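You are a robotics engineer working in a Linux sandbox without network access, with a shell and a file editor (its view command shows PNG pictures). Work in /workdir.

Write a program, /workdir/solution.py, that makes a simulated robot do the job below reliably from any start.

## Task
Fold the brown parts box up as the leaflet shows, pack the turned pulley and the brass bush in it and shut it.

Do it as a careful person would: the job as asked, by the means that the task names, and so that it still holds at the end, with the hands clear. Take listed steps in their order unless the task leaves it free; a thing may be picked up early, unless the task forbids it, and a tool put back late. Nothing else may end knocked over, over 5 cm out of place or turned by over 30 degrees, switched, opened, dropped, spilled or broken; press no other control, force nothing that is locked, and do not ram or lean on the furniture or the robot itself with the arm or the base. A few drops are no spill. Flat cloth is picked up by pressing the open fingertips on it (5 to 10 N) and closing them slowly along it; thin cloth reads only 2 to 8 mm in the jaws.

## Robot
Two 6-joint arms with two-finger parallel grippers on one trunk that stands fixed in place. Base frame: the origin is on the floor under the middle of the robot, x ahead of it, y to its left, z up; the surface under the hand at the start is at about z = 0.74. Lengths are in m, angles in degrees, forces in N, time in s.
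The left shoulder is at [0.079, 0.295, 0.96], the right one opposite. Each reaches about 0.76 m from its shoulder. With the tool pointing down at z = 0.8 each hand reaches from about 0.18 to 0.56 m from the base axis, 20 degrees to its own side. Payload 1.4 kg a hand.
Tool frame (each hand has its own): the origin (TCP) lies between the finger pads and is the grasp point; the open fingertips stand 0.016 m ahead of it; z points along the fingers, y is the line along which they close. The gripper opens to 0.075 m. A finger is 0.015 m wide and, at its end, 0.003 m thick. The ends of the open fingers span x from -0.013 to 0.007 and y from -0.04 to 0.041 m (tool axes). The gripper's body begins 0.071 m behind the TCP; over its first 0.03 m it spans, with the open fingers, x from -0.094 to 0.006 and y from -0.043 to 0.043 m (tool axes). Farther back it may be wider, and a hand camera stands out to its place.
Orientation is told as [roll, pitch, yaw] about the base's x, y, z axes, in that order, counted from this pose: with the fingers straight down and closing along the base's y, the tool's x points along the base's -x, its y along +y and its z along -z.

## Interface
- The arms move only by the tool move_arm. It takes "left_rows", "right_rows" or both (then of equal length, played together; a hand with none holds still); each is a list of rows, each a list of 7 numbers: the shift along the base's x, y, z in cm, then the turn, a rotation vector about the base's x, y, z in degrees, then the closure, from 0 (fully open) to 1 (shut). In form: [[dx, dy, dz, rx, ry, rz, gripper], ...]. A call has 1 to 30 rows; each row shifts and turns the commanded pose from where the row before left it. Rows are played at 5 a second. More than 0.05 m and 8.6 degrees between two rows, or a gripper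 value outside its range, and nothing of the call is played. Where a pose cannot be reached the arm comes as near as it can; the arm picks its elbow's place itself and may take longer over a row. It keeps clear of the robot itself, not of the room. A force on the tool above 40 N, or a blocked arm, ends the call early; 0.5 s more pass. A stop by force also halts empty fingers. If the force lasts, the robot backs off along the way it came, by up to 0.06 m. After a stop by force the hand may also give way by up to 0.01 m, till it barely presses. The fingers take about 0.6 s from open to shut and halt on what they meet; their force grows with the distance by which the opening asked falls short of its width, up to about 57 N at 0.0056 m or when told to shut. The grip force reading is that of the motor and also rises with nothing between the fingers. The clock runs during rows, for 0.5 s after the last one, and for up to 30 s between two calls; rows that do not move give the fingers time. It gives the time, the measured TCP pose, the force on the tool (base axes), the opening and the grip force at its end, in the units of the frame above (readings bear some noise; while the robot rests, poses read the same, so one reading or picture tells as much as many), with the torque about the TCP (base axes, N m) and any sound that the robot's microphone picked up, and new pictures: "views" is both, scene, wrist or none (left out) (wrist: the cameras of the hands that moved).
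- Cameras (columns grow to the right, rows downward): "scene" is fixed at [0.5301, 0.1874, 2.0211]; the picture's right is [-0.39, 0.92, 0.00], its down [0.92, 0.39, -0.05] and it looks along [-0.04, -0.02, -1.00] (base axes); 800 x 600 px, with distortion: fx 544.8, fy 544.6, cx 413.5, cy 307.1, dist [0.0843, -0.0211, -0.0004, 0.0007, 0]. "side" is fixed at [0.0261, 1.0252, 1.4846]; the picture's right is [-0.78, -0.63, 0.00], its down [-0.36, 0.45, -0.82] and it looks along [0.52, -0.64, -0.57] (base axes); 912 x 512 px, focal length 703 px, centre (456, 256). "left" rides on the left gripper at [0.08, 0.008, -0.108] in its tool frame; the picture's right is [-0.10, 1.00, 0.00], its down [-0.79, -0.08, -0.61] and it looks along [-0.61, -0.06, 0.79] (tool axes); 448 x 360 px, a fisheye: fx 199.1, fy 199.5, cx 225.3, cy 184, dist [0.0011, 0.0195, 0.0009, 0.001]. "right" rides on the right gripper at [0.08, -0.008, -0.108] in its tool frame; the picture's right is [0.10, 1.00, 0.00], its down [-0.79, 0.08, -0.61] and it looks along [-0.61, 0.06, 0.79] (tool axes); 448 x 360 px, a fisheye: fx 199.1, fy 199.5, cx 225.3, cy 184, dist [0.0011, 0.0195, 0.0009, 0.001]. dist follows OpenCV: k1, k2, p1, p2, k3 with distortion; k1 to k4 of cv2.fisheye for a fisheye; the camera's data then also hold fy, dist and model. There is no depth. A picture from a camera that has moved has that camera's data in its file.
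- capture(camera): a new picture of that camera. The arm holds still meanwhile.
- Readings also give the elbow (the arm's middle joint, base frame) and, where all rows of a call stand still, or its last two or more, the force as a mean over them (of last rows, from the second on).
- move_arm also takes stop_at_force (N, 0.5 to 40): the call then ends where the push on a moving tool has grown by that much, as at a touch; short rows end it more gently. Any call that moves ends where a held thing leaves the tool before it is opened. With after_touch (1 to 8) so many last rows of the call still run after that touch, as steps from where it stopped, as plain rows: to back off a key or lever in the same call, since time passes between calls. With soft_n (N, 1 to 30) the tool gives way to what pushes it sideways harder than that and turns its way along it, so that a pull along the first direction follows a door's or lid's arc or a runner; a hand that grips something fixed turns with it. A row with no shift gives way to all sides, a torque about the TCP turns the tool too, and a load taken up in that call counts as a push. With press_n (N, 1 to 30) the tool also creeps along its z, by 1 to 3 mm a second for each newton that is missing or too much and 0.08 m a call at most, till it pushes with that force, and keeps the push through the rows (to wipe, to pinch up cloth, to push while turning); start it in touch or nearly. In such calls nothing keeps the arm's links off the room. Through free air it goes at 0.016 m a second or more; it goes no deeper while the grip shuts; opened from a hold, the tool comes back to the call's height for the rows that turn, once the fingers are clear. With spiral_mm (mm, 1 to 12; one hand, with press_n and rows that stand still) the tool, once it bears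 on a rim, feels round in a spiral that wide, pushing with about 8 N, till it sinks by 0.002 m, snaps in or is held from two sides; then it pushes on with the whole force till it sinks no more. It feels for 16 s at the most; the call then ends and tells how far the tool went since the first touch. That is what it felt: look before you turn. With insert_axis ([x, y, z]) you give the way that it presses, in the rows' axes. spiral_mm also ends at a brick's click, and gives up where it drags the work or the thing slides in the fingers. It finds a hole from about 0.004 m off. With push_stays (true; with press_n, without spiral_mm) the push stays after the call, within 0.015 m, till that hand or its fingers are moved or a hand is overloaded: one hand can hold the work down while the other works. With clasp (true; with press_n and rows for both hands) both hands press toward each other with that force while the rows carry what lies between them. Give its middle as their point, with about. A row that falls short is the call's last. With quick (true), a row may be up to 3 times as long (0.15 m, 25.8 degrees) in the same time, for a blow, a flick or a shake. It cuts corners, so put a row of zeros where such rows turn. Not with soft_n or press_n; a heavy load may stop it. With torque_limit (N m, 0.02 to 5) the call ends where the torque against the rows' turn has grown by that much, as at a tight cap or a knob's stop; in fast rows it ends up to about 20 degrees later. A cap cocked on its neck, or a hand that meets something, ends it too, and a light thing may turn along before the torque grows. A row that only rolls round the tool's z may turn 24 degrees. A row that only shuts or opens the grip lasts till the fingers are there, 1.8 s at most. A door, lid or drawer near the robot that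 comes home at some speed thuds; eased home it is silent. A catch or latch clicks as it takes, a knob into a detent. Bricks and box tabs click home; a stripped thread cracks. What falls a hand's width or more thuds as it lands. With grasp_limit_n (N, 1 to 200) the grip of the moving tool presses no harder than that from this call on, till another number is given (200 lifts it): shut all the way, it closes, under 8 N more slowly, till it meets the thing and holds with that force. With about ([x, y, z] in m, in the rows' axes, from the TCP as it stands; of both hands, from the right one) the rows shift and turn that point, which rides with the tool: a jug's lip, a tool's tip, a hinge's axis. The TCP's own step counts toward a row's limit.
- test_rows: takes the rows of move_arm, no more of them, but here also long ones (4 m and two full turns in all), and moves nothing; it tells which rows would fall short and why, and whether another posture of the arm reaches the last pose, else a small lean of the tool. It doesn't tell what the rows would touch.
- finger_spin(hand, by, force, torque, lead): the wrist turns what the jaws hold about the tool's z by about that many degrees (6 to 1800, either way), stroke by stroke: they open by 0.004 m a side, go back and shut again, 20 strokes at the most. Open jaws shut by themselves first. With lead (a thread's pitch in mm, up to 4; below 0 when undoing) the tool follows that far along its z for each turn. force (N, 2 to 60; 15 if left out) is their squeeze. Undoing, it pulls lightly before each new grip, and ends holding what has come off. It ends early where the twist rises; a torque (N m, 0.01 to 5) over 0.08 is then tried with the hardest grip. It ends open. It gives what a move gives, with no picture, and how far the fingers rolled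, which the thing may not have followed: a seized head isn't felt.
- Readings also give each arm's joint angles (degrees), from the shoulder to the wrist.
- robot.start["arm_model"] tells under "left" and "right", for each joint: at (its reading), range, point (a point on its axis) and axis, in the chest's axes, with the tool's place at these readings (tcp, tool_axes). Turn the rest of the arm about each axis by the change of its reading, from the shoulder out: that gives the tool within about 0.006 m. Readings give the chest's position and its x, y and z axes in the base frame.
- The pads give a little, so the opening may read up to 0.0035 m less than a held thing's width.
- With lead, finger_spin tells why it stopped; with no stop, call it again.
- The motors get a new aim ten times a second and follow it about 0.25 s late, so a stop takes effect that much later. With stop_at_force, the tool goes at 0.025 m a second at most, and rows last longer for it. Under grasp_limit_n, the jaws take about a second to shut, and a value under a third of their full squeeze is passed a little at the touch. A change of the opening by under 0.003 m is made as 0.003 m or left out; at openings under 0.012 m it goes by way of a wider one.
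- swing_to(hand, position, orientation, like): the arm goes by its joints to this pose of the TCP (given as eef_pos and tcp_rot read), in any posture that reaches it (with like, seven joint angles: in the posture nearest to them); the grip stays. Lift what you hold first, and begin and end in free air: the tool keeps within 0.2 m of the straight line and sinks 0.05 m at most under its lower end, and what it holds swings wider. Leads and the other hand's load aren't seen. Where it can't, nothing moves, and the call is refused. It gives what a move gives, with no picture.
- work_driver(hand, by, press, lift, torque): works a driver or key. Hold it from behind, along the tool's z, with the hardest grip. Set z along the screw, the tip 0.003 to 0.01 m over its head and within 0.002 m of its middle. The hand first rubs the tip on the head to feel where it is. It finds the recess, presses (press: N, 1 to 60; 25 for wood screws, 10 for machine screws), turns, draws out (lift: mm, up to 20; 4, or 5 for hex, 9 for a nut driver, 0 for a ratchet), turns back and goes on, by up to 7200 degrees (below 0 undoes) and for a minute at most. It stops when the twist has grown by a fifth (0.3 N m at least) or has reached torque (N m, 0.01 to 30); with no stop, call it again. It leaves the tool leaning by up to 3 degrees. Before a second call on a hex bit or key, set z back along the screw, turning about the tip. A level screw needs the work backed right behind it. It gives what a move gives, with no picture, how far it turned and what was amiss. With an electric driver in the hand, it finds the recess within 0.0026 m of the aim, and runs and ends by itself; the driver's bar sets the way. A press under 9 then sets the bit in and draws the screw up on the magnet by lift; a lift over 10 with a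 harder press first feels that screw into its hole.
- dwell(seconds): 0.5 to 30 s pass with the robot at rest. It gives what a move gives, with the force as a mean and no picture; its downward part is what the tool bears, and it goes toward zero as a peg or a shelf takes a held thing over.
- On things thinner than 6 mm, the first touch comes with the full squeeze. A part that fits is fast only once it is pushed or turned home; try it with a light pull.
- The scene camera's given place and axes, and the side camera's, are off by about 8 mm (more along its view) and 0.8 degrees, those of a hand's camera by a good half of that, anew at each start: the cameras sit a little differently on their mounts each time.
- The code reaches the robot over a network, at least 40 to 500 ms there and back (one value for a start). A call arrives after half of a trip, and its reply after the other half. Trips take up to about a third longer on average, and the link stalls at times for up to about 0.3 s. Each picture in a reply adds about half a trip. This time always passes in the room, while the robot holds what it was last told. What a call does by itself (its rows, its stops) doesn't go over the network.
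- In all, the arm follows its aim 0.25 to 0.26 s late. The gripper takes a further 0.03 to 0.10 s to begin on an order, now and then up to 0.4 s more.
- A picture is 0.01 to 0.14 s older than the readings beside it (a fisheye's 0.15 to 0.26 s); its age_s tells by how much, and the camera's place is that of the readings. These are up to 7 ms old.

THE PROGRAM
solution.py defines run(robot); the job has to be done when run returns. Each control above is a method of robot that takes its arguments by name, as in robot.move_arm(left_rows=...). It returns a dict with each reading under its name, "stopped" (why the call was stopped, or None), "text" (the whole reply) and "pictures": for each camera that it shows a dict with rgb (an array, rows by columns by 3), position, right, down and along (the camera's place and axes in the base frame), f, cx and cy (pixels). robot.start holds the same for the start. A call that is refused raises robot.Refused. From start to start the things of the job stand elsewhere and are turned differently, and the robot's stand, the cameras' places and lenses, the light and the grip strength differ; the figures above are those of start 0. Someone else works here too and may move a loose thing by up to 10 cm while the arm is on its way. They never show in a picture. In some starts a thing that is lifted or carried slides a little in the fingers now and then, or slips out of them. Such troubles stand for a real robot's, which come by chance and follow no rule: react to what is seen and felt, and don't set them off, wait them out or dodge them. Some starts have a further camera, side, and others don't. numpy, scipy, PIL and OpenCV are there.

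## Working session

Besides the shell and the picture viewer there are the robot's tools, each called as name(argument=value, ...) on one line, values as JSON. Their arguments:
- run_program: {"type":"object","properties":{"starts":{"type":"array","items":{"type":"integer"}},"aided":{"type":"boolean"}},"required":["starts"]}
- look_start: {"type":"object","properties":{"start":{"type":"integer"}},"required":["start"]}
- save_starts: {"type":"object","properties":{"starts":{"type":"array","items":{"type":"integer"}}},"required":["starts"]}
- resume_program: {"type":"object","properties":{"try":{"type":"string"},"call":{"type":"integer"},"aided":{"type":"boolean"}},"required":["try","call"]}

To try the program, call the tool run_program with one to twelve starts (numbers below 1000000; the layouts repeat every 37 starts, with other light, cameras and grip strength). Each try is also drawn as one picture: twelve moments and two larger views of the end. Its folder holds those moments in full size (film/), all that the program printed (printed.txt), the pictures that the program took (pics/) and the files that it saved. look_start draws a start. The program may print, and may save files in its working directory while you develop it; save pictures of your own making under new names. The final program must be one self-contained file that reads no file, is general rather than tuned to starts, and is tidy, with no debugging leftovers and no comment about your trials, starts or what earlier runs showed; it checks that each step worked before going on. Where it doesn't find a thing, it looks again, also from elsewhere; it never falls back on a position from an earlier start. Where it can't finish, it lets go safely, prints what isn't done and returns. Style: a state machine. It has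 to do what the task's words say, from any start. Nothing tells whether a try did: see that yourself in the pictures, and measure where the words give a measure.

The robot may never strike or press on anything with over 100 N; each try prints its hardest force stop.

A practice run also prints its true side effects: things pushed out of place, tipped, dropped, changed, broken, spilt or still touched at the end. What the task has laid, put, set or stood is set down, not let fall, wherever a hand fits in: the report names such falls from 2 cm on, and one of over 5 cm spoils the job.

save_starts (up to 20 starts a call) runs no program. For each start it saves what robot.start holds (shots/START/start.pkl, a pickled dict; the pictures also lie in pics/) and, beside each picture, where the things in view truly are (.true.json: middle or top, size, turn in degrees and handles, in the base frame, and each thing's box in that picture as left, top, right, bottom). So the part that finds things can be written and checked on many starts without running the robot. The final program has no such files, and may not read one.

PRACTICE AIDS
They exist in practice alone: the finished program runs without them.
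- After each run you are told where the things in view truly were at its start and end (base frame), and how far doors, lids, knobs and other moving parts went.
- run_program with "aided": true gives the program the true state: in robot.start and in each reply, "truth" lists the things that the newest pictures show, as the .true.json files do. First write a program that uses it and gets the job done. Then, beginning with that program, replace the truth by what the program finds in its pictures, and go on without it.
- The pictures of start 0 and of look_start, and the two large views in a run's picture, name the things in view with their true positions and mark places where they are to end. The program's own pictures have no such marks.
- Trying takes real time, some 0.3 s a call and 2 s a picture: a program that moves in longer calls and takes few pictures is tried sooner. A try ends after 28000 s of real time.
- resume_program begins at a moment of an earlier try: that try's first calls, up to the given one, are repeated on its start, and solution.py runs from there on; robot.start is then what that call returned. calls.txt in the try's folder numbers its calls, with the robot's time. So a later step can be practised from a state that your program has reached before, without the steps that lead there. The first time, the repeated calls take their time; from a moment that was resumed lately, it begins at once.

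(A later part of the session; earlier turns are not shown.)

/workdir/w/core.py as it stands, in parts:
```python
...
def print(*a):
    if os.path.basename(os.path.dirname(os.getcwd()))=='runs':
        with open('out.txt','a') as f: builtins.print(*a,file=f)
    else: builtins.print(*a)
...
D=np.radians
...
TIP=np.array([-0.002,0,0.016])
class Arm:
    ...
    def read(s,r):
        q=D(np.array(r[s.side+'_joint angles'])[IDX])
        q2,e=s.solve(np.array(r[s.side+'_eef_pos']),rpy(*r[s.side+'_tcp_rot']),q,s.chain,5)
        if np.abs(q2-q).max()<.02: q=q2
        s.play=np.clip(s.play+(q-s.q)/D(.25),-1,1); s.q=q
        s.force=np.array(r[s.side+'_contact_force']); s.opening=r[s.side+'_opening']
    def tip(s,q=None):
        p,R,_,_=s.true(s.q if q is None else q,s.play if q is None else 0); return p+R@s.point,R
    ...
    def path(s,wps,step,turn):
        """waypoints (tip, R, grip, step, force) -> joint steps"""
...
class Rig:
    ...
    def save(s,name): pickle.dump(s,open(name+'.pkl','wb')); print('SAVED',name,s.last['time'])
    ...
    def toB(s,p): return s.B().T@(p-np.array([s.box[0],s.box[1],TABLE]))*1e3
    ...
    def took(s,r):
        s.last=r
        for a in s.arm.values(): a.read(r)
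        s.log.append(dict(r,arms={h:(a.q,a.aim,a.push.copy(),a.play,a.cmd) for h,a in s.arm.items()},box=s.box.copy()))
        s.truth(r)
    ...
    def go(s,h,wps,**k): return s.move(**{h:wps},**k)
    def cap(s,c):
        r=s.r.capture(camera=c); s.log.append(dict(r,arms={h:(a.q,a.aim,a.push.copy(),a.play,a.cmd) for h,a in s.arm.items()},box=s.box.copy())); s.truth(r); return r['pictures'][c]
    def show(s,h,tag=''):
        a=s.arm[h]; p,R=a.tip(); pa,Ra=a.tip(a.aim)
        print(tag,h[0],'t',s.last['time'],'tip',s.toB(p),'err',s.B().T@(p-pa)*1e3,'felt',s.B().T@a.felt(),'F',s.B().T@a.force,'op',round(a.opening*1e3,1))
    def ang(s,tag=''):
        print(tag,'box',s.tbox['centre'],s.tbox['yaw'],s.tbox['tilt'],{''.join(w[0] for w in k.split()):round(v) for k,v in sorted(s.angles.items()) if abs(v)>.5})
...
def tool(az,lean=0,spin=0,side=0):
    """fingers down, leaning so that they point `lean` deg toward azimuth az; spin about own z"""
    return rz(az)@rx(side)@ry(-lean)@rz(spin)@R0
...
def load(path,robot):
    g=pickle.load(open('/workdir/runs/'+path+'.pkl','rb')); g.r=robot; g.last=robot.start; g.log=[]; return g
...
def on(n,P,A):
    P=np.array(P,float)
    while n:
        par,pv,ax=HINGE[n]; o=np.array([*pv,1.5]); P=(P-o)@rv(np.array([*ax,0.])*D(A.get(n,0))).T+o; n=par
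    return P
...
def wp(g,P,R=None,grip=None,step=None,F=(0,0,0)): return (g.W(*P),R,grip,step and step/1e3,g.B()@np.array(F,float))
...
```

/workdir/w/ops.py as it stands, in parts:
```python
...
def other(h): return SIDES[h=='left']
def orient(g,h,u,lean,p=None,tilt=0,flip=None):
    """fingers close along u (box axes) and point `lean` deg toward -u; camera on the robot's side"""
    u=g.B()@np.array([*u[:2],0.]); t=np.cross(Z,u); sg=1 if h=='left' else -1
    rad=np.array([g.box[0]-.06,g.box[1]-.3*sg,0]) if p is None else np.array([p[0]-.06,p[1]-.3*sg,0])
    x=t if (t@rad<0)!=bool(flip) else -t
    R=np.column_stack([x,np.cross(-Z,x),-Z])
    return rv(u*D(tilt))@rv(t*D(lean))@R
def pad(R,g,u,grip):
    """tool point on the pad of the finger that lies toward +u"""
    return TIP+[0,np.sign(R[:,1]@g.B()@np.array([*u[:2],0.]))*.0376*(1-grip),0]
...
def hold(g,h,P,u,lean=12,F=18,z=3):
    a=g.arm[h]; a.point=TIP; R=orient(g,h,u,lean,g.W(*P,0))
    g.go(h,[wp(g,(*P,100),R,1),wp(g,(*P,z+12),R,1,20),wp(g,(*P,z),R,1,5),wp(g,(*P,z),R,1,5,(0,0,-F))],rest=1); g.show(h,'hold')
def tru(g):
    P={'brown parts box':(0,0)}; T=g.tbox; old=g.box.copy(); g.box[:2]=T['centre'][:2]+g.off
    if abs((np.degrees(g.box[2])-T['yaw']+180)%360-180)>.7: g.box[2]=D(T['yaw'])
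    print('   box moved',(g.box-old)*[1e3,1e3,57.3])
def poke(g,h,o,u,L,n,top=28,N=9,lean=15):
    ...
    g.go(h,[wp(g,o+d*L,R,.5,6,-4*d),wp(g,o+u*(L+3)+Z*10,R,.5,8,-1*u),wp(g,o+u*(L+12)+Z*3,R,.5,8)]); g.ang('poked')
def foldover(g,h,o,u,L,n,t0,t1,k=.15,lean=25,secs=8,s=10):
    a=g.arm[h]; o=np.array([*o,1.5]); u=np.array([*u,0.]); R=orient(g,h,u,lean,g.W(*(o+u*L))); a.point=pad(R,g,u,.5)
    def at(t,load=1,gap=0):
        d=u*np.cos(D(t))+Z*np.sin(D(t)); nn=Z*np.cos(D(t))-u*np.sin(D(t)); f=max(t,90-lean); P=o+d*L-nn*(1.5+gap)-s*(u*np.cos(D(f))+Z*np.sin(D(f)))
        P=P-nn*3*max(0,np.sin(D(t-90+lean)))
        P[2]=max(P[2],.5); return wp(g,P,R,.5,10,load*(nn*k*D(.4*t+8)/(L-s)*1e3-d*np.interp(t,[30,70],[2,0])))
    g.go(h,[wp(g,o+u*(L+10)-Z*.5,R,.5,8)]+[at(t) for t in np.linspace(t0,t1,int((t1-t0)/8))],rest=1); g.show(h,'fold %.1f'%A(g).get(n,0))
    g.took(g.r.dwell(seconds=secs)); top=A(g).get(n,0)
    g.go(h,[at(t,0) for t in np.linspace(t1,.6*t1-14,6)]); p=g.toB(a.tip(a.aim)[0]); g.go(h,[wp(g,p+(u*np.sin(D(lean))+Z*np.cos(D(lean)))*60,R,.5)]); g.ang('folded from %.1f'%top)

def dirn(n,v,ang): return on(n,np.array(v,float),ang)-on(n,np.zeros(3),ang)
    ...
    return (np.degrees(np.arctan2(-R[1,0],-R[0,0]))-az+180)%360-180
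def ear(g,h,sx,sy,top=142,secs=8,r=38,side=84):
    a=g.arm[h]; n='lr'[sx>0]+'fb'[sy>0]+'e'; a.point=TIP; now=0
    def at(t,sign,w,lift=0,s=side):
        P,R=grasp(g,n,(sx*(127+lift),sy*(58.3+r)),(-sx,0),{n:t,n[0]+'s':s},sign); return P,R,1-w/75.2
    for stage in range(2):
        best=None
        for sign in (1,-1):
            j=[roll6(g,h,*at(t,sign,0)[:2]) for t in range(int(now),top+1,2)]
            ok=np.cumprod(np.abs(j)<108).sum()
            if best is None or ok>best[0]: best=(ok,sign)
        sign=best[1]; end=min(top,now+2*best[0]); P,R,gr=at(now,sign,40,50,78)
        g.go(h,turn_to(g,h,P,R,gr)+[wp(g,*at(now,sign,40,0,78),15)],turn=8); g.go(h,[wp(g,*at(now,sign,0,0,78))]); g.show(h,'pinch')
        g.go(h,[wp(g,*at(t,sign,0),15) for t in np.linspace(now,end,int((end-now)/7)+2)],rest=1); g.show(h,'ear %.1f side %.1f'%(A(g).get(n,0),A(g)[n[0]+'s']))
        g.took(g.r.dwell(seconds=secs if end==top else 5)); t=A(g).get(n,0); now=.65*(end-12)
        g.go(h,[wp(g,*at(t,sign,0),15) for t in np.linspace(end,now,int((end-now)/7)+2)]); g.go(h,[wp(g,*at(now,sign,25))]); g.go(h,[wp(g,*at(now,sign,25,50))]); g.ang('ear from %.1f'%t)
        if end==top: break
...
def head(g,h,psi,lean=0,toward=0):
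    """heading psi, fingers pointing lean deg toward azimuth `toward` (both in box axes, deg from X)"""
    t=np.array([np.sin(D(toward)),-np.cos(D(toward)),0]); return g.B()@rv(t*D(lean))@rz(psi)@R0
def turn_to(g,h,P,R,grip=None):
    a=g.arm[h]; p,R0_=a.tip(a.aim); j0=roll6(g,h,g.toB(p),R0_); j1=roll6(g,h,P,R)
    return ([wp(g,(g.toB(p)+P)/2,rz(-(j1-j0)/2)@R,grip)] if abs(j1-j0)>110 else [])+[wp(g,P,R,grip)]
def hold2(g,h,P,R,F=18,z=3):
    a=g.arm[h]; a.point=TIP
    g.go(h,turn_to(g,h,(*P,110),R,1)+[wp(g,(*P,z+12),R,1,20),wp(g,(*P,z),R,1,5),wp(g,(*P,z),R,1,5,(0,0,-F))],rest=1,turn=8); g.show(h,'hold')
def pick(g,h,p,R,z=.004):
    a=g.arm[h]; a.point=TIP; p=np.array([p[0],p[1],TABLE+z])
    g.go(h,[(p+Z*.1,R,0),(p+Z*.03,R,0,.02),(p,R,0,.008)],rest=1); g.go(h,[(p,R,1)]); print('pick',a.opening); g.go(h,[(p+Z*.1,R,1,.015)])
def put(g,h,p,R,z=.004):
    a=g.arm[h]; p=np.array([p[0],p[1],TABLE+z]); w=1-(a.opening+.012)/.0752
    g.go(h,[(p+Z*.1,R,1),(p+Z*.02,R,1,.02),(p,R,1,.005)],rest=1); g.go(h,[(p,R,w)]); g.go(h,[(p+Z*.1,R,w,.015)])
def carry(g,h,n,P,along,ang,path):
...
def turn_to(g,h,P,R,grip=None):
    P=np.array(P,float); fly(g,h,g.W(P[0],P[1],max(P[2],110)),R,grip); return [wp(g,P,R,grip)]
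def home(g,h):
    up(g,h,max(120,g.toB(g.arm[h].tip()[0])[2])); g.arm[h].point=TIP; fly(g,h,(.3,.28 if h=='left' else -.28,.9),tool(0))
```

```bash
cd /workdir && for d in runs/01[6-8]* runs/020*; do echo "== $d"; cut -c1-170 $d/out.txt | tail -22; done; cat runs/019_start10/solution.py; cat runs/019_start10/calls.txt | head -50 | tr '\n' ';'
```

```text
== runs/016_start10
116 implied 119.0 true 115.6 felt [ 2.5 -0.  -2.8]
held implied 119.25 true 116.3 felt [ 1.9 -0.1 -1.4]
back implied 35.0 true 68.2 felt [0.9 0.4 0.3]
116 implied 119.75 true 116.6 felt [ 2.4 -0.1 -2.9]
back implied 42.0 true 68.2 felt [ 0.6  0.  -0.2]
116 implied 120.5 true 117.5 felt [ 2.1 -0.2 -2.7]
back implied 41.5 true 68.5 felt [ 0.8 -0.1 -0.3]
135 implied 137.75 true 134.2 felt [ 2.1 -0.2 -3.8]
back implied 42.75 true 73.4 felt [ 0.5 -0.1  0.1]
150 implied 145.25 true 140.6 felt [ 3.3  0.1 -8.5]
back implied 42.75 true 78.1 felt [ 0.2 -0.1  0.3]
160 implied 148.75 true 143.7 felt [  3.7   0.4 -11.7]
back implied 42.5 true 81.8 felt [-0.1  0.   0.5]
168 implied 152.0 true 146.9 felt [  3.6   0.5 -14.6]
back implied 42.75 true 84.7 felt [ 0.4 -0.1 -0. ]
176 implied 155.5 true 150.2 felt [  3.3   0.5 -16.9]
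back implied 42.0 true 88.1 felt [ 0.3 -0.1  0.2]
later implied 41.25 true 88.1 felt [ 1.  -0.3 -0.7]
 box [0.343, 0.075, 0.741] -101.0 0 {'lbe': -28, 'lfe': -28, 'ls': 88}
SAVED ls 263.8
== runs/017_start10
0 126.4 126.4 66.6 0.0 157.2
3 126.2 126.4 73.0 0.0 167.5
6 127.5 127.6 75.3 0.0 180.7
12 127.7 127.8 75.6 0.0 200.0
25 127.7 128.0 75.8 0.0 232.2
50 127.5 128.0 75.8 0.0 290.1
100 127.8 128.3 76.0 0.0 399.2
200 129.7 129.7 77.0 0.0 611.0
== runs/018_start10
right hand would fall short: row 14, 15, 16, 17, 18, 19, 20, 21, 22, 23, 24, 25, 26, 27 (row 14: the arm would meet the other arm; short by 0.012 m and 0.0 degrees; no cl
0 0 [(0, 0, 0, 0, 14), (12, 0, 0, 0, 11), (25, 0, 0, 0, 7), (25, 0, 0, 0.04, 6), (0, 0, -0.08, 0, 11), (0, 90, 0, 0, 17), (20, 90, 0, 0, 10)]
12 0 [(0, 0, 0, 0, 10), (12, 0, 0, 0, 6), (25, 0, 0, 0, 2), (25, 0, 0, 0.04, 2), (0, 0, -0.08, 0, 6), (0, 90, 0, 0, 11), (20, 90, 0, 0, 5)]
25 0 [(0, 0, 0, 0, 6), (12, 0, 0, 0, 2), (25, 0, 0, 0, 'every row is in reach'), (25, 0, 0, 0.04, 'every row is in reach'), (0, 0, -0.08, 0, 3), (0, 90, 0, 0, 8), (20, 90
0 90 [(0, 0, 0, 0, 16), (12, 0, 0, 0, 11), (25, 0, 0, 0, 7), (25, 0, 0, 0.04, 9), (0, 0, -0.08, 0, 18), (0, 90, 0, 0, 22), (20, 90, 0, 0, 16)]
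20 90 [(0, 0, 0, 0, 9), (12, 0, 0, 0, 6), (25, 0, 0, 0, 2), (25, 0, 0, 0.04, 1), (0, 0, -0.08, 0, 11), (0, 90, 0, 0, 17), (20, 90, 0, 0, 10)]
!! reach left 416.4 [  34.9   -2.9  140.2   30.5   73.7 -116.9]
20 -90 [(0, 0, 0, 0, 'every row is in reach'), (12, 0, 0, 0, 'every row is in reach'), (25, 0, 0, 0, 'every row is in reach'), (25, 0, 0, 0.04, 'every row is in reach'), 
== runs/020_start10
hold r t 158.6 tip [39.8  1.8  0.8] err [ 4.8  1.8 -2.2] felt [ -0.   -0.2 -10.8] F [ 1.8  1.5 14.3] op 0.0
   box moved [0. 0. 0.]
ear 7.7 side 110.5 l t 166.8 tip [-91.  -52.   55.9] err [-10.8 -22.7  -0.1] felt [ 1.4  3.4 -1.8] F [-2.8 -4.2  1.5] op 26.6
ear from 6.5 box [0.341, 0.069, 0.741] -101.0 0 {'lfe': 1, 'ls': 78, 'rs': 78, 'wt': 1}
   box moved [0. 0. 0.]
ear 9.8 side 106.2 l t 187.9 tip [-96.6  52.5  59.8] err [-16.4  23.2   3.8] felt [ 2.9 -3.9 -1.2] F [-2.7  5.8 -0.1] op 26.0
ear from 8.9 box [0.34, 0.068, 0.741] -100.0 0 {'fw': 1, 'lbe': 1, 'lfe': -1, 'ls': 78, 'rs': 78, 'wt': 1}
   box moved [-1. -1.  1.]
hold l t 209.1 tip [-38.6  -1.4   1.4] err [-3.6 -1.4 -1.6] felt [  0.4   0.1 -11.8] F [-1.7  1.2 13.5] op 0.0
   box moved [0. 0. 0.]
ear 7.7 side 103.9 r t 217.7 tip [ 97.3 -40.4  55. ] err [ 17.1 -11.1  -1. ] felt [-1.9  1.9 -0.8] F [ 2.6 -2.2  1.2] op 26.3
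ear from 0.6 box [0.34, 0.068, 0.741] -100.0 0 {'lbe': 1, 'lfe': -1, 'ls': 78, 'rfe': 1, 'rs': 78, 'wt': 1}
   box moved [0. 0. 0.]
ear 12.9 side 103.7 r t 238.7 tip [98.7 53.5 55.3] err [18.5 24.3 -0.7] felt [-3.1 -5.2 -1.9] F [1.5 5.9 0.9] op 25.8
ear from 12.0 box [0.338, 0.069, 0.741] -101.0 0 {'fw': 1, 'lbe': 1, 'lfe': -1, 'ls': 78, 'rbe': -1, 'rfe': 1, 'rs': 79, 'wt': 1}
   box moved [-2.  1. -1.]
SAVED ears 258.1
import sys,os
sys.path.insert(0,'/workdir/w')
from ops import *
def run(robot):
    g=load('005_start10/cal',robot); g.off=g.box[:2]-g.tbox['centre'][:2]; print(g.off*1e3)
    for h,sx,n in (('left',-1,'ls'),('right',1,'rs')):
        hold(g,other(h),(-sx*45,0),(-sx,0)); tru(g)
        poke(g,h,(sx*91.5,0),(sx,0),58.2,n); tru(g)
        foldover(g,h,(sx*91.5,0),(sx,0),58.2,n,10,136); tru(g)
        up(g,other(h))
        park(g,h)
    park(g,'left'); g.save('sides'); g.cap('side'); dump(g)
1 2.3 s move_arm;2 4.4 s move_arm;3 7.2 s move_arm;4 10.7 s move_arm;5 13.9 s move_arm;6 18.4 s move_arm;7 21.9 s move_arm;8 24.4 s move_arm;9 28.0 s move_arm;10 30.9 s move_arm;11 34.2 s move_arm;12 38.0 s move_arm;13 41.7 s move_arm;14 44.6 s move_arm;15 49.5 s move_arm;16 52.9 s move_arm;17 55.4 s move_arm;18 58.7 s move_arm;19 61.8 s move_arm;20 66.0 s move_arm;21 71.9 s move_arm;22 76.5 s move_arm;23 79.2 s move_arm;24 84.9 s dwell;25 87.0 s move_arm;26 91.5 s move_arm;27 100.2 s dwell;28 103.0 s move_arm;29 104.1 s move_arm;30 106.8 s move_arm;31 109.0 s move_arm;32 113.9 s move_arm;33 118.0 s move_arm;34 120.6 s move_arm;35 126.3 s dwell;36 128.4 s move_arm;37 132.9 s move_arm;38 141.5 s dwell;39 144.4 s move_arm;40 145.5 s move_arm;41 147.9 s move_arm;42 150.8 s move_arm;43 153.1 s move_arm;44 153.3 s capture;
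```

```bash
cd /workdir && python - <<'EOF'
s=open('w/ops.py').read()
s=s.replace("def foldover(g,h,o,u,L,n,t0,t1,k=.15,lean=25,secs=8,s=10):","def foldover(g,h,o,u,L,n,t0,t1,k=.15,lean=25,secs=8,s=10,jam=0):")
s=s.replace("load*(nn*k*D(.4*t+8)/(L-s)*1e3-","load*(nn*(k*D(.4*t+8)/(L-s)*1e3+jam*max(0,t-131))-")
s=s.replace("def ear(g,h,sx,sy,top=142,secs=8,r=38,side=84):\n    a=g.arm[h]; n='lr'[sx>0]+'fb'[sy>0]+'e'; a.point=TIP; now=0","def ear(g,h,sx,sy,top=142,secs=8,r=38,side=86,now=0):\n    a=g.arm[h]; n='lr'[sx>0]+'fb'[sy>0]+'e'; a.point=TIP")
s=s.replace("at(now,sign,40,50,78)","at(now,sign,40,50,88)").replace("at(now,sign,40,0,78)","at(now,sign,40,0,88)").replace("at(now,sign,0,0,78)","at(now,sign,0,0,88)")
open('w/ops.py','w').write(s)
EOF
cat > solution.py <<'EOF'
import sys,os
sys.path.insert(0,'/workdir/w')
from ops import *
def run(robot):
    g=load('005_start10/cal',robot); g.off=g.box[:2]-g.tbox['centre'][:2]
    for h,sx,n in (('left',-1,'ls'),('right',1,'rs')):
        hold(g,other(h),(-sx*55,0),(-sx,0)); tru(g)
        poke(g,h,(sx*91.5,0),(sx,0),58.2,n); tru(g)
        foldover(g,h,(sx*91.5,0),(sx,0),58.2,n,10,150,jam=.72); tru(g)
        home(g,h); home(g,other(h))
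    g.save('sides')
    for p,q in (((.46,-.23),(.44,-.37)),((.417,-.137),(.35,-.37))):
        pick(g,'right',p+g.off,tool(0)); put(g,'right',q,tool(0))
    carry(g,'right','rs',(127,0),(-1,0),{'rs':88},[(.385,0,D(-90))]); home(g,'right')
    for h,sx in (('right',1),('left',-1)):
        for sy in (-1,1):
            o=other(h); hold2(g,o,(-sx*70,-sy*100),head(g,o,0 if sx>0 else 180,20,0 if sx>0 else 180),18); tru(g)
            ear(g,h,sx,sy,now=-28,top=148 if sy>0 else 140); tru(g); home(g,h); home(g,o)
    g.save('earsA')
    carry(g,'left','ls',(-127,0),(1,0),{'ls':88},[(.37,-.04,D(-60)),(.36,-.06,D(0))]); home(g,'left')
    g.ang();g.save('ears'); g.cap('side')
EOF
```

```text
(no output)
```

resume_program(try="005_start10", call=20, aided=true)

```text
start 10: the program ran to its end; ended at 468 s after 143 calls; force stops 0; side effects: none; picture: runs/028_start10/film.png
truly, at the start (base frame, m): brown parts box middle [0.341, 0.069, 0.741], turned -101.0 degrees; turned pulley middle [0.417, -0.137, 0.748], turned 157.0 degrees; brown parts box inside top [0.343, 0.068, 0.743], turned -101.0 degrees; brass bush middle [0.46, -0.23, 0.749], turned 157.0 degrees; brown parts box right back ear middle [0.405, -0.066, 0.741], turned to 0.0 degrees (shut 90.0, open 0.0); brown parts box right side middle [0.319, -0.05, 0.741], turned to -0.0 degrees (shut 90.0, open 0.0); brown parts box front wall middle [0.252, 0.085, 0.741], turned to -0.0 degrees (shut 90.0, open 0.0); brown parts box left side middle [0.364, 0.187, 0.741], turned to -0.0 degrees (shut 90.0, open 0.0); brown parts box wall top middle [0.22, 0.091, 0.741], turned to -0.0 degrees (shut 90.0, open 0.0); brown parts box left front ear middle [0.277, 0.203, 0.741], turned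 to -0.0 degrees (shut 90.0, open 0.0); brown parts box right lid wing middle [0.498, -0.07, 0.741], turned to 0.0 degrees (shut 90.0, open 0.0); brown parts box right front ear middle [0.233, -0.034, 0.741], turned to -0.0 degrees (shut 90.0, open 0.0); brown parts box back wall middle [0.431, 0.052, 0.741], turned to -0.0 degrees (shut 90.0, open 0.0); brown parts box inner wall middle [0.189, 0.097, 0.741], turned to -0.0 degrees (shut 90.0, open 0.0); brown parts box left back ear middle [0.45, 0.171, 0.741], turned to 0.0 degrees (shut 90.0, open 0.0); brown parts box lid middle [0.515, 0.036, 0.741], turned to -0.0 degrees (shut 90.0, open 0.0)
truly, at the end (base frame, m): brown parts box middle [0.33, -0.098, 0.742], turned -29.0 degrees; turned pulley middle [0.34, -0.372, 0.748], turned 157.0 degrees; brown parts box inside top [0.331, -0.096, 0.743], turned -29.0 degrees; brass bush middle [0.433, -0.374, 0.749], turned 157.0 degrees; brown parts box inner wall middle [0.255, -0.233, 0.743], turned to 0.0 degrees (shut 90.0, open 0.0); brown parts box right front ear middle [0.357, -0.184, 0.773], turned to 82.4 degrees (shut 90.0, open 0.0); brown parts box wall top middle [0.27, -0.205, 0.742], turned to 1.2 degrees (shut 90.0, open 0.0); brown parts box front wall middle [0.286, -0.177, 0.742], turned to 0.8 degrees (shut 90.0, open 0.0); brown parts box left front ear middle [0.244, -0.121, 0.772], turned to 82.2 degrees (shut 90.0, open 0.0); brown parts box right side middle [0.412, -0.144, 0.771], turned to 84.7 degrees (shut 90.0, open 0.0); brown parts box left lid wing middle [0.324, 0.111, 0.742], turned to 0.2 degrees (shut 90.0, open 0.0); brown parts box left side middle [0.249, -0.053, 0.771], turned to 87.6 degrees (shut 90.0, open 0.0); brown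 parts box lid flap middle [0.456, 0.126, 0.742], turned to 0.0 degrees (shut 90.0, open 0.0); brown parts box right back ear middle [0.416, -0.077, 0.773], turned to 85.9 degrees (shut 90.0, open 0.0); brown parts box lid middle [0.416, 0.056, 0.742], turned to 0.4 degrees (shut 90.0, open 0.0); brown parts box left back ear middle [0.305, -0.012, 0.772], turned to 82.0 degrees (shut 90.0, open 0.0)
truly, parts that move: brown parts box right back ear turns from 90 (shut) to 0 (open) degrees: 0 at the start, -70.7 to 144.7 on the way, 85.9 at the end; brown parts box right side turns from 90 (shut) to 0 (open) degrees: -0 at the start, -0 to 158.7 on the way, 84.7 at the end; brown parts box front wall turns from 90 (shut) to 0 (open) degrees: -0 at the start, -0.2 to 0.8 on the way, 0.8 at the end; brown parts box left side turns from 90 (shut) to 0 (open) degrees: -0 at the start, -0 to 159.4 on the way, 87.6 at the end; brown parts box wall top turns from 90 (shut) to 0 (open) degrees: -0 at the start, -0 to 1.2 on the way, 1.2 at the end; brown parts box left front ear turns from 90 (shut) to 0 (open) degrees: -0 at the start, -72.7 to 139.1 on the way, 82.2 at the end; brown parts box right lid wing turns from 90 (shut) to 0 (open) degrees: 0 at the start, 0 to 0.3 on the way, 0.3 at the end; brown parts box right front ear turns from 90 (shut) to 0 (open) degrees: -0 at the start, -70.8 to 139.5 on the way, 82.4 at the end
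```

```bash
/workdir/w/o | grep -v -E "^(pinch|hold|bite|lift|held)"
```

```text
== runs/028_start10
   box moved [ 0.   0.  -1.2]
poked box [0.341, 0.068, 0.741] -101.0 0 {'ls': 6}
   box moved [ 0. -1.  0.]
fold 145.7 l t 92.2 tip [-50.3   1.8  27.7] err [ 1.7  1.8 -1.7] felt [  7.8  -0.2 -13.9] F [-6.5  0.4 15.6] op 37.0
folded from 159.4 box [0.341, 0.068, 0.741] -101.0 0 {'lbe': -40, 'lfe': -40, 'ls': 94}
   box moved [0. 0. 0.]
   box moved [0. 0. 0.]
poked box [0.341, 0.069, 0.741] -101.0 0 {'lbe': -40, 'lfe': -40, 'ls': 90, 'rs': 5}
   box moved [0. 1. 0.]
fold 145.7 r t 138.9 tip [52.9  2.3 27.1] err [ 0.9  2.3 -2.4] felt [ -8.4  -0.  -14.2] F [ 9.3 -2.1 14.5] op 38.1
folded from 158.7 box [0.341, 0.069, 0.741] -101.0 0 {'lbe': -40, 'lfe': -40, 'ls': 90, 'rbe': -39, 'rfe': -39, 'rs': 94}
   box moved [0. 0. 0.]
SAVED sides 160.0
pick 0.0367
pick 0.0543
carry r t 195.1 tip [93.1 -0.4 37. ] err [ 0.4 -0.4  0. ] felt [0.4 0.3 0.8] F [ 0.7 -0.5  3.4] op 2.2
   box moved [ 0.6  1.  -1. ]
   box moved [0. 0. 0.]
ear 63.9 side 85.6 r t 218.9 tip [ 57.  -74.4  38.2] err [-2.9  0.5 -1. ] felt [ 0.6 -0.2 -0.4] F [-0.5  2.2 -1.1] op 2.2
ear from 64.5 box [0.383, -0.003, 0.742] -91.0 0 {'lbe': -40, 'lfe': -40, 'ls': 90, 'rbe': -39, 'rfe': 33, 'rs': 86}
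!! clearance [ 4.7 23.5]
ear 138.6 side 83.4 r t 242.2 tip [ 67.1 -28.2  36.7] err [-2.6  1.  -1.9] felt [ 0.4 -0.1  1.1] F [ 0.9 -1.3 -1.4] op 2.2
!! clearance [ 4.7 90.6]
ear from 139.5 box [0.382, -0.001, 0.742] -92.0 0 {'lbe': -40, 'lfe': -40, 'ls': 90, 'rbe': -39, 'rfe': 83, 'rs': 84}
   box moved [-1.  2. -1.]
   box moved [0. 0. 0.]
!! clearance [ 5.8 56.1]
ear 142.4 side 86.3 r t 286.9 tip [72.2 30.6 41.7] err [0.5 3.1 3.2] felt [ 0.   0.  -1.2] F [-0.8  1.8  3.1] op 2.2
!! clearance [ 6.4 56.1]
ear from 143.1 box [0.382, -0.001, 0.742] -92.0 0 {'bw': -1, 'lbe': -40, 'lfe': -40, 'ls': 90, 'rbe': 84, 'rfe': 82, 'rs': 86, 'wt': 1}
!! clearance [ 7.  56.1]
ear 143.9 side 84.7 r t 304.3 tip [74.6 31.6 38.7] err [1.9 4.7 0.3] felt [-0.1 -0.8  0.5] F [-1.2 -0.2  0.3] op 2.0
!! clearance [ 6.8 56.1]
ear from 144.7 box [0.382, -0.001, 0.742] -92.0 0 {'bw': -1, 'lbe': -40, 'lfe': -40, 'ls': 90, 'rbe': 86, 'rfe': 82, 'rs': 85, 'wt': 1}
   box moved [0. 0. 0.]
   box moved [0. 0. 0.]
ear 66.1 side 86.2 l t 342.0 tip [-58.2 -73.4  39.3] err [ 0.6 -0.9 -0.1] felt [ 0.2  0.  -1.8] F [ 1.2  1.1 -2.2] op 2.2
ear from 66.8 box [0.382, -0.001, 0.742] -92.0 0 {'lbe': -40, 'lfe': 35, 'ls': 86, 'rbe': 86, 'rfe': 82, 'rs': 85, 'wt': 1}
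!! clearance [ 8.4 25.9]
ear 138.4 side 85.4 l t 365.1 tip [-70.5 -29.8  38.1] err [-0.9 -0.7 -0.5] felt [ 0.2  0.2 -0.4] F [-2.  -1.7 -1.2] op 2.0
!! clearance [ 8.4 81.9]
ear from 139.1 box [0.382, -0.001, 0.742] -92.0 0 {'lbe': -40, 'lfe': 82, 'ls': 86, 'rbe': 86, 'rfe': 82, 'rs': 85, 'wt': 1}
   box moved [0. 0. 0.]
   box moved [0. 0. 0.]
!! clearance [ 9.5 48.2]
ear 139.9 side 86.4 l t 410.0 tip [-72.2  30.7  39.8] err [-2.6  1.5  1.1] felt [ 0.3  0.1 -1. ] F [1.3 0.9 0.9] op 2.0
!! clearance [ 9.6 48.2]
ear from 140.5 box [0.382, -0.001, 0.742] -92.0 0 {'lbe': 82, 'lfe': 82, 'ls': 86, 'rbe': 86, 'rfe': 82, 'rs': 85, 'wt': 1}
!! clearance [ 9.1 48.2]
ear 137.5 side 84.4 l t 427.1 tip [-72.5  32.9  38.5] err [-3.3  3.4 -0.2] felt [ 0.5 -0.2 -0.8] F [ 0.7 -1.5 -0.8] op 2.2
!! clearance [10.  48.2]
ear from 138.3 box [0.383, -0.002, 0.742] -93.0 0 {'bw': -1, 'lbe': 82, 'lfe': 82, 'ls': 84, 'rbe': 86, 'rfe': 82, 'rs': 85, 'wt': 1}
   box moved [ 1. -1. -1.]
SAVED earsA 448.1
carry l t 452.9 tip [-92.2  -0.8  37.5] err [ 0.5 -0.8  0.5] felt [-0.3  0.2  0. ] F [-0.5  0.8  2.3] op 2.2
!! reach left 11.0 [ 52.4  30.5 109.7  37.4  90.8 116.9]
!! reach left 29.9 [ 53.7  30.8 109.1  37.6  90.9 116.9]
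!! reach left 48.5 [ 54.9  31.2 108.4  37.9  91.1 116.9]
!! reach left 66.9 [ 56.1  31.7 107.5  38.3  91.2 116.9]
!! reach left 84.9 [ 57.2  32.3 106.5  38.8  91.3 116.9]
!! reach left 102.6 [ 58.1  32.9 105.4  39.3  91.4 116.9]
!! reach left 102.6 [ 58.1  33.1 105.5  39.1  91.4 116.9]
!! reach left 103.0 [ 58.2  26.3 100.7  50.7  91.4 116.9]
   box moved [-27.4 -34.  -29. ]
 box [0.33, -0.098, 0.742] -29.0 0 {'fw': 1, 'lbe': 82, 'lfe': 82, 'ls': 88, 'rbe': 86, 'rfe': 82, 'rs': 85, 'wt': 1}
SAVED ears 468.1
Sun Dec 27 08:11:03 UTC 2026
```

```bash
cd /workdir; tail -2 runs/028_start10/calls.txt; cat >> w/ops.py <<'EOF'
def front(g,h='right'):
    a=g.arm[h]; o=other(h)
    hold2(g,o,(-25,15),head(g,o,0,15,-90),18); tru(g)
    R=orient(g,h,(0,-1),15,g.W(0,-184,0)); g.go(h,turn_to(g,h,(0,-190,100),R,.5))
    poke(g,h,(0,-126.4),(0,-1),57.2,'iw',top=34)
    lean=25; u=np.array([0,-1.,0]); R=orient(g,h,u,lean,g.W(0,-184,0)); a.point=pad(R,g,u,.5)
    W=[wp(g,(0,-194,1),R,.5,8)]; f=u*np.sin(D(lean))+Z*np.cos(D(lean))
    for t in (4,10,20,30,40,50,60):
        ang=dict(fw=t,wt=.45*t,iw=.4*t); E=on('iw',(0,-183.6,0),ang); ab=t*1.85
        d=dirn('iw',u,ang); P=E-12*(f if ab<90-lean else d); P[2]=max(P[2],.5); W.append(wp(g,P,R,.5,8,dirn('iw',Z,ang)*1.5))
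    g.go(h,W); g.took(g.r.dwell(seconds=3)); g.ang()
    p=g.toB(a.tip(a.aim)[0]); g.go(h,[wp(g,p+(0,-70,5),R,.5,15)]); g.ang()
def roll(g,h='right',X=10,r=35):
    a=g.arm[h]
    def at(ang,lean,w=None):
        Ai=on('iw',(X,-126.4-r,0),ang); w=w or min(70,(Ai[1]+63+1.5)/np.cos(D(lean)))
        P=Ai+np.array([0,np.cos(D(lean)),np.sin(D(lean))])*(-w/2); return P,head(g,h,0,lean,90),1-w/75.2
    a.point=TIP
    P,R,gr=at(dict(fw=25,wt=0,iw=0),30,60); g.go(h,[wp(g,P+(0,-30,20),R,gr,15),wp(g,P+(0,0,10),R,gr,10)])
    for fw,t,lean,w in ((45,0,30,60),(60,10,30,60),(72,25,30,60),(78,45,30,55),(80,65,30,55),(82,85,30,55),(85,100,30,None),(88,112,28,None),(90,125,24,None),(90,140,20,None),(90,152,14,None),(90,162,9,None),(90,170,5,None)):
        ang=dict(fw=fw,wt=t/2,iw=t/2); g.go(h,[wp(g,*at(ang,lean,w),6,dirn('iw',Z,ang)*min(4,t/15+1))]); g.show(h,'%d %d'%(fw,t)); g.ang()
        if t in (85,140): g.cap('right')
    g.save('roll')
    P,R,gr=at(dict(fw=90,wt=90,iw=90),2); g.go(h,[wp(g,P,R,gr,4)]); g.ang(); g.go(h,[wp(g,P,R,1,4)],rest=3); g.show(h); g.ang(); print(g.angles)
    g.go(h,[wp(g,P,R,.6,4)]); g.go(h,[wp(g,P+(0,0,80),R,.6,10)]); g.ang()
EOF
cat > solution.py <<'EOF'
import sys,os
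sys.path.insert(0,'/workdir/w')
from ops import *
def run(robot):
    g=load('028_start10/ears',robot)
    carry(g,'right','rs',(127,0),(-1,0),{'rs':92},[g.box.copy()]); home(g,'right')
    carry(g,'right','ls',(-127,0),(1,0),{'ls':91},[(.36,-.06,0)]); home(g,'right'); g.ang(); g.save('ears')
    front(g); g.save('curl')
    R=head(g,'left',0,20,-90); g.go('left',[wp(g,(-25,15,3)),wp(g,(-25,15,8))]); home(g,'left'); hold2(g,'left',(-25,100),head(g,'left',0,15,-90),18); g.ang()
    roll(g); home(g,'right'); home(g,'left'); g.ang(); g.save('front'); g.cap('side')
EOF
```

```text
162 468.1 s move_arm
163 468.3 s capture
```

resume_program(try="028_start10", call=142, aided=true)

```text
start 10: the program crashed; ended at 460 s after 17 calls; force stops 4, the hardest at 53 N; side effects: none; picture: runs/029_start10/film.png
truly, at the start (base frame, m): brown parts box middle [0.341, 0.069, 0.741], turned -101.0 degrees; turned pulley middle [0.417, -0.137, 0.748], turned 157.0 degrees; brown parts box inside top [0.343, 0.068, 0.743], turned -101.0 degrees; brass bush middle [0.46, -0.23, 0.749], turned 157.0 degrees; brown parts box right back ear middle [0.405, -0.066, 0.741], turned to 0.0 degrees (shut 90.0, open 0.0); brown parts box right side middle [0.319, -0.05, 0.741], turned to -0.0 degrees (shut 90.0, open 0.0); brown parts box front wall middle [0.252, 0.085, 0.741], turned to -0.0 degrees (shut 90.0, open 0.0); brown parts box left side middle [0.364, 0.187, 0.741], turned to -0.0 degrees (shut 90.0, open 0.0); brown parts box wall top middle [0.22, 0.091, 0.741], turned to -0.0 degrees (shut 90.0, open 0.0); brown parts box left front ear middle [0.277, 0.203, 0.741], turned to -0.0 degrees (shut 90.0, open 0.0); brown parts box right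 lid wing middle [0.498, -0.07, 0.741], turned to 0.0 degrees (shut 90.0, open 0.0); brown parts box right front ear middle [0.233, -0.034, 0.741], turned to -0.0 degrees (shut 90.0, open 0.0); brown parts box back wall middle [0.431, 0.052, 0.741], turned to -0.0 degrees (shut 90.0, open 0.0); brown parts box inner wall middle [0.189, 0.097, 0.741], turned to -0.0 degrees (shut 90.0, open 0.0); brown parts box left back ear middle [0.45, 0.171, 0.741], turned to 0.0 degrees (shut 90.0, open 0.0); brown parts box lid middle [0.515, 0.036, 0.741], turned to -0.0 degrees (shut 90.0, open 0.0)
truly, at the end (base frame, m): brown parts box middle [0.444, 0.046, 0.742], turned -97.0 degrees; turned pulley middle [0.417, -0.141, 0.748], turned 163.0 degrees; brown parts box inside top [0.446, 0.046, 0.743], turned -97.0 degrees; brass bush middle [0.433, -0.374, 0.749], turned 157.0 degrees; brown parts box left side middle [0.456, 0.138, 0.771], turned to 88.5 degrees (shut 90.0, open 0.0); brown parts box left back ear middle [0.539, 0.146, 0.77], turned to -40.0 degrees (shut 90.0, open 0.0); brown parts box left front ear middle [0.391, 0.116, 0.771], turned to 83.1 degrees (shut 90.0, open 0.0); brown parts box right back ear middle [0.496, -0.022, 0.77], turned to 86.7 degrees (shut 90.0, open 0.0); brown parts box back wall middle [0.534, 0.035, 0.742], turned to -0.0 degrees (shut 90.0, open 0.0); brown parts box right side middle [0.433, -0.044, 0.771], turned to 91.9 degrees (shut 90.0, open 0.0); brown parts box right front ear middle [0.374, -0.007, 0.77], turned to 81.3 degrees (shut 90.0, open 0.0); brown parts box lid middle [0.619, 0.024, 0.742], turned to 0.0 degrees (shut 90.0, open 0.0); brown parts box front wall middle [0.354, 0.057, 0.742], turned to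 -0.0 degrees (shut 90.0, open 0.0); brown parts box left lid wing middle [0.636, 0.13, 0.742], turned to 0.4 degrees (shut 90.0, open 0.0); brown parts box wall top middle [0.322, 0.062, 0.742], turned to 1.0 degrees (shut 90.0, open 0.0); brown parts box inner wall middle [0.291, 0.066, 0.742], turned to 0.2 degrees (shut 90.0, open 0.0)
truly, parts that move: brown parts box right back ear turns from 90 (shut) to 0 (open) degrees: 0 at the start, -70.7 to 146.7 on the way, 86.7 at the end; brown parts box right side turns from 90 (shut) to 0 (open) degrees: -0 at the start, -0 to 158.7 on the way, 91.9 at the end; brown parts box front wall turns from 90 (shut) to 0 (open) degrees: -0 at the start, -0.2 to 1.1 on the way, -0 at the end; brown parts box left side turns from 90 (shut) to 0 (open) degrees: -0 at the start, -0 to 159.4 on the way, 88.5 at the end; brown parts box wall top turns from 90 (shut) to 0 (open) degrees: -0 at the start, -0 to 1.8 on the way, 1 at the end; brown parts box left front ear turns from 90 (shut) to 0 (open) degrees: -0 at the start, -72.7 to 140.9 on the way, 83.1 at the end; brown parts box right lid wing turns from 90 (shut) to 0 (open) degrees: 0 at the start, 0 to 0.4 on the way, 0.4 at the end; brown parts box right front ear turns from 90 (shut) to 0 (open) degrees: -0 at the start, -70.8 to 137.8 on the way, 81.3 at the end
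Traceback (most recent call last):
  File "solution.py", line 8, in run
    front(g); g.save('curl')
    ~~~~~^^^
  File "/workdir/w/ops.py", line 127, in front
    hold2(g,o,(-25,15),head(g,o,0,15,-90),18); tru(g)
    ~~~~~^^^^^^^^^^^^^^^^^^^^^^^^^^^^^^^^^^^^
  File "/workdir/w/ops.py", line 92, in hold2
    g.go(h,turn_to(g,h,(*P,110),R,1)+[wp(g,(*P,z+12),R,1,20),wp(g,(*P,z),R,1,5),wp(g,(*P,z),R,1,5,(0,0,-F))],rest=1,turn=8); g.show(h,'hold')
           ~~~~~~~^^^^^^^^^^^^^^^^^^
  File "/workdir/w/ops.py", line 122, in turn_to
    P=np.array(P,float); fly(g,h,g.W(P[0],P[1],max(P[2],110)),R,grip); return [wp(g,P,R,grip)]
                         ~~~^^^^^^^^^^^^^^^^^^^^^^^^^^^^^^^^^^^^^^^^^
  File "/workdir/w/ops.py", line 120, in fly
    return g.play({h:[(q0+(q-q0)*t,grip,np.zeros(3)) for t in np.linspace(0,1,n)[1:]]},**k)
           ~~~~~~^^^^^^^^^^^^^^^^^^^^^^^^^^^^^^^^^^^^^^^^^^^^^^^^^^^^^^^^^^^^^^^^^^^^^^^^^^
  File "/workdir/w/ops.py", line 81, in play
    if 'out of reach' in r['text']: raise RuntimeError('short')
                                    ^^^^^^^^^^^^^^^^^^^^^^^^^^^
RuntimeError: short
```

```bash
/workdir/w/o | grep -v -E "^(pinch|hold|bite|lift|held)"
```

```text
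== runs/029_start10
   >> 420.6 ['stops so far: 1, the hardest at 43 N']
   >> 422.1 ['stops so far: 2, the hardest at 43 N', 'stopped in row 4 (right hand): the force on the tool passed its limit at 43 N (the readings are from after the stop); the commanded pose is now the measured
STOP stopped in row 4 (right hand): the force on the tool passed its limit at 43 N (the readings are from after the stop); the commanded pose is now the measured one
   >> 423.3 ['stops so far: 3, the hardest at 43 N', 'stopped in row 3 (right hand): the force on the tool passed its limit at 40 N (the readings are from after the stop); the commanded pose is now the measured
STOP stopped in row 3 (right hand): the force on the tool passed its limit at 40 N (the readings are from after the stop); the commanded pose is now the measured one
carry r t 423.3 tip [-39.8  61.8   5. ] err [-1.8 -0.2 -0.6] felt [0. 0. 0.] F [ 0.1 -1.9  0.3] op 0.0
   >> 426.6 ['stops so far: 3, the hardest at 43 N']
   >> 427.9 ['stops so far: 3, the hardest at 43 N']
   >> 429.4 ['stops so far: 3, the hardest at 43 N']
   box moved [122. 156. -71.]
   >> 430.5 ['stops so far: 3, the hardest at 43 N']
   >> 433.9 ['stops so far: 3, the hardest at 43 N']
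!! fly right 0.08453516503931142 [43.8 80.9  3.1 86.9 90.1 56.1]
   >> 438.4 ['stops so far: 3, the hardest at 43 N']
!! reach right 84.6 [43.8 82.1  3.1 86.9 90.1 56.1]
!! reach right 92.0 [43.9 87.8  3.1 86.9 90.1 56.1]
   >> 440.7 ['stops so far: 3, the hardest at 43 N']
!! reach right 92.1 [43.9 87.8  3.1 86.9 90.1 56.1]
   >> 442.0 ['stops so far: 3, the hardest at 43 N']
carry r t 442.0 tip [-17.8 -54.5  29.7] err [ 0.8 -2.6  3.9] felt [11.  -1.1 35.8] F [-0.3  0.1  1.3] op 0.0
!! reach right 84.5 [44.4 87.6  3.1 86.9 90.  52.8]
!! reach right 76.9 [44.9 87.5  3.1 86.9 90.  49.4]
!! reach right 68.9 [45.4 87.4  3.1 86.9 89.9 46.1]
!! reach right 60.6 [46.  87.3  3.1 86.9 89.9 42.7]
!! reach right 52.1 [46.5 87.2  3.1 86.9 89.8 39.4]
!! reach right 43.4 [47.  87.1  3.1 86.9 89.8 36. ]
!! reach right 34.7 [47.5 86.9  3.1 86.9 89.8 32.6]
!! reach right 26.2 [48.  86.8  3.1 86.9 89.8 29.3]
!! reach right 18.2 [48.5 86.7  3.1 86.9 89.7 25.9]
!! reach right 11.3 [48.9 86.6  3.1 86.9 89.7 22.5]
!! reach right 3.0 [49.4 82.9 10.3 86.9 89.7 19. ]
!! reach right 273.3 [ 50.3 116.9   3.1  86.9  89.7  15.6]
!! reach right 268.2 [ 50.7 116.9   3.1  86.9  89.7  12.2]
!! reach right 263.3 [ 51.1 116.9   3.1  86.9  89.7   8.8]
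!! reach right 258.9 [ 51.5 116.9   3.1  86.9  89.8   5.4]
!! reach right 254.9 [ 51.9 116.9   3.1  86.9  89.8   2. ]
!! reach right 251.5 [ 52.2 116.9   3.1  86.9  89.8  -1.5]
!! reach right 248.6 [ 52.5 116.9   3.1  86.9  89.8  -5. ]
!! reach right 246.3 [ 52.8 116.9   3.1  86.9  89.9  -8.5]
!! reach right 244.6 [ 53.  116.9   3.1  86.9  89.9 -12. ]
!! reach right 243.6 [ 53.2 116.9   3.1  86.9  89.9 -15.6]
!! reach right 243.3 [ 53.4 116.9   3.1  86.9  90.  -19.2]
!! reach right 243.7 [ 53.5 116.9   3.1  86.9  90.1 -22.9]
!! reach right 244.8 [ 53.5 116.9   3.1  86.9  90.1 -26.6]
!! reach right 246.6 [ 53.5 116.9   3.1  86.9  90.2 -30.3]
!! reach right 249.0 [ 53.4 116.9   3.1  86.9  90.3 -34.1]
   >> 447.7 ['stops so far: 4, the hardest at 53 N', 'stopped in row 20 (right hand): the force on the tool passed its limit at 53 N (the readings are from after the stop); the commanded pose is now the measure
STOP stopped in row 20 (right hand): the force on the tool passed its limit at 53 N (the readings are from after the stop); the commanded pose is now the measured one
   >> 449.9 ['stops so far: 4, the hardest at 53 N']
   >> 451.4 ['stops so far: 4, the hardest at 53 N']
   box moved [ 86.6 110.  -97. ]
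   >> 452.5 ['stops so far: 4, the hardest at 53 N']
   >> 456.8 ['stops so far: 4, the hardest at 53 N']
 box [0.444, 0.046, 0.742] -97.0 0 {'lbe': -40, 'lfe': 83, 'ls': 88, 'rbe': 87, 'rfe': 81, 'rs': 92, 'wt': 1}
SAVED ears 456.8
!! fly left 0.06741039890770929 [ 32.6  78.7   3.1  86.9  83.8 -67.6]
   >> 459.9 ['left hand out of reach, approached as far as the arm can: row 12 (row 12: joint 6 at its end (1 is at the shoulder); short by 0.009 m and 3.0 degrees)', 'stops so far: 4, the hardest at 53 N']
                         ~~~^^^^^^^^^^^^^^^^^^^^^^^^^^^^^^^^^^^^^^^^^
  File "/workdir/w/ops.py", line 120, in fly
    return g.play({h:[(q0+(q-q0)*t,grip,np.zeros(3)) for t in np.linspace(0,1,n)[1:]]},**k)
           ~~~~~~^^^^^^^^^^^^^^^^^^^^^^^^^^^^^^^^^^^^^^^^^^^^^^^^^^^^^^^^^^^^^^^^^^^^^^^^^^
  File "/workdir/w/ops.py", line 81, in play
    if 'out of reach' in r['text']: raise RuntimeError('short')
                                    ^^^^^^^^^^^^^^^^^^^^^^^^^^^
RuntimeError: short
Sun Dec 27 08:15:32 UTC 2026
```

resume_program(try="028_start10", call=162, aided=true)

```text
start 10: the program crashed; ended at 478 s after 9 calls; force stops 0; side effects: none; picture: runs/030_start10/film.png
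truly, at the start (base frame, m): brown parts box middle [0.341, 0.069, 0.741], turned -101.0 degrees; turned pulley middle [0.417, -0.137, 0.748], turned 157.0 degrees; brown parts box inside top [0.343, 0.068, 0.743], turned -101.0 degrees; brass bush middle [0.46, -0.23, 0.749], turned 157.0 degrees; brown parts box right back ear middle [0.405, -0.066, 0.741], turned to 0.0 degrees (shut 90.0, open 0.0); brown parts box right side middle [0.319, -0.05, 0.741], turned to -0.0 degrees (shut 90.0, open 0.0); brown parts box front wall middle [0.252, 0.085, 0.741], turned to -0.0 degrees (shut 90.0, open 0.0); brown parts box left side middle [0.364, 0.187, 0.741], turned to -0.0 degrees (shut 90.0, open 0.0); brown parts box wall top middle [0.22, 0.091, 0.741], turned to -0.0 degrees (shut 90.0, open 0.0); brown parts box left front ear middle [0.277, 0.203, 0.741], turned to -0.0 degrees (shut 90.0, open 0.0); brown parts box right lid wing middle [0.498, -0.07, 0.741], turned to 0.0 degrees (shut 90.0, open 0.0); brown parts box right front ear middle [0.233, -0.034, 0.741], turned to -0.0 degrees (shut 90.0, open 0.0); brown parts box back wall middle [0.431, 0.052, 0.741], turned to -0.0 degrees (shut 90.0, open 0.0); brown parts box inner wall middle [0.189, 0.097, 0.741], turned to -0.0 degrees (shut 90.0, open 0.0); brown parts box left back ear middle [0.45, 0.171, 0.741], turned to 0.0 degrees (shut 90.0, open 0.0); brown parts box lid middle [0.515, 0.036, 0.741], turned to -0.0 degrees (shut 90.0, open 0.0)
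truly, at the end (base frame, m): brown parts box middle [0.38, 0.0, 0.742], turned -94.0 degrees; turned pulley middle [0.417, -0.141, 0.748], turned 163.0 degrees; brown parts box inside top [0.382, 0.0, 0.743], turned -94.0 degrees; brass bush middle [0.433, -0.374, 0.749], turned 157.0 degrees; brown parts box right back ear middle [0.435, -0.069, 0.773], turned to 87.1 degrees (shut 90.0, open 0.0); brown parts box right side middle [0.374, -0.094, 0.771], turned to 83.9 degrees (shut 90.0, open 0.0); brown parts box right front ear middle [0.313, -0.061, 0.773], turned to 81.1 degrees (shut 90.0, open 0.0); brown parts box back wall middle [0.471, -0.006, 0.742], turned to -0.1 degrees (shut 90.0, open 0.0); brown parts box right lid wing middle [0.551, -0.12, 0.742], turned to 0.3 degrees (shut 90.0, open 0.0); brown parts box lid middle [0.556, -0.012, 0.741], turned to 0.0 degrees (shut 90.0, open 0.0); brown parts box left side middle [0.387, 0.093, 0.771], turned to 88.0 degrees (shut 90.0, open 0.0); brown parts box left back ear middle [0.469, 0.106, 0.77], turned to -40.0 degrees (shut 90.0, open 0.0); brown parts box left front ear middle [0.323, 0.068, 0.772], turned to 83.3 degrees (shut 90.0, open 0.0); brown parts box front wall middle [0.29, 0.007, 0.742], turned to -0.0 degrees (shut 90.0, open 0.0); brown parts box lid flap middle [0.637, -0.018, 0.742], turned to 0.0 degrees (shut 90.0, open 0.0); brown parts box wall top middle [0.257, 0.009, 0.742], turned to 1.2 degrees (shut 90.0, open 0.0)
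truly, parts that move: brown parts box right back ear turns from 90 (shut) to 0 (open) degrees: 0 at the start, 0 to 87.1 on the way, 87.1 at the end; brown parts box right side turns from 90 (shut) to 0 (open) degrees: -0 at the start, -0 to 83.9 on the way, 83.9 at the end; brown parts box front wall turns from 90 (shut) to 0 (open) degrees: -0 at the start, -0 to -0 on the way, -0 at the end; brown parts box left side turns from 90 (shut) to 0 (open) degrees: -0 at the start, -0 to 88 on the way, 88 at the end; brown parts box wall top turns from 90 (shut) to 0 (open) degrees: -0 at the start, -0 to 1.2 on the way, 1.2 at the end; brown parts box left front ear turns from 90 (shut) to 0 (open) degrees: -0 at the start, -0 to 83.3 on the way, 83.3 at the end; brown parts box right lid wing turns from 90 (shut) to 0 (open) degrees: 0 at the start, 0 to 0.3 on the way, 0.3 at the end; brown parts box right front ear turns from 90 (shut) to 0 (open) degrees: -0 at the start, -0 to 81.2 on the way, 81.1 at the end
Traceback (most recent call last):
  File "solution.py", line 7, in run
    carry(g,'right','ls',(-127,0),(1,0),{'ls':91},[(.36,-.06,0)]); home(g,'right'); g.ang(); g.save('ears')
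    ~~~~~^^^^^^^^^^^^^^^^^^^^^^^^^^^^^^^^^^^^^^^^^^^^^^^^^^^^^^^^
  File "/workdir/w/ops.py", line 106, in carry
    g.go(h,turn_to(g,h,T+back*60,R,.45)+[wp(g,T,R,.45,15)],turn=8); g.go(h,[wp(g,T,R,1)]); g.show(h,'carry'); W=[]
           ~~~~~~~^^^^^^^^^^^^^^^^^^^^^
  File "/workdir/w/ops.py", line 122, in turn_to
    P=np.array(P,float); fly(g,h,g.W(P[0],P[1],max(P[2],110)),R,grip); return [wp(g,P,R,grip)]
                         ~~~^^^^^^^^^^^^^^^^^^^^^^^^^^^^^^^^^^^^^^^^^
  File "/workdir/w/ops.py", line 120, in fly
    return g.play({h:[(q0+(q-q0)*t,grip,np.zeros(3)) for t in np.linspace(0,1,n)[1:]]},**k)
           ~~~~~~^^^^^^^^^^^^^^^^^^^^^^^^^^^^^^^^^^^^^^^^^^^^^^^^^^^^^^^^^^^^^^^^^^^^^^^^^^
  File "/workdir/w/ops.py", line 81, in play
    if 'out of reach' in r['text']: raise RuntimeError('short')
                                    ^^^^^^^^^^^^^^^^^^^^^^^^^^^
RuntimeError: short
```

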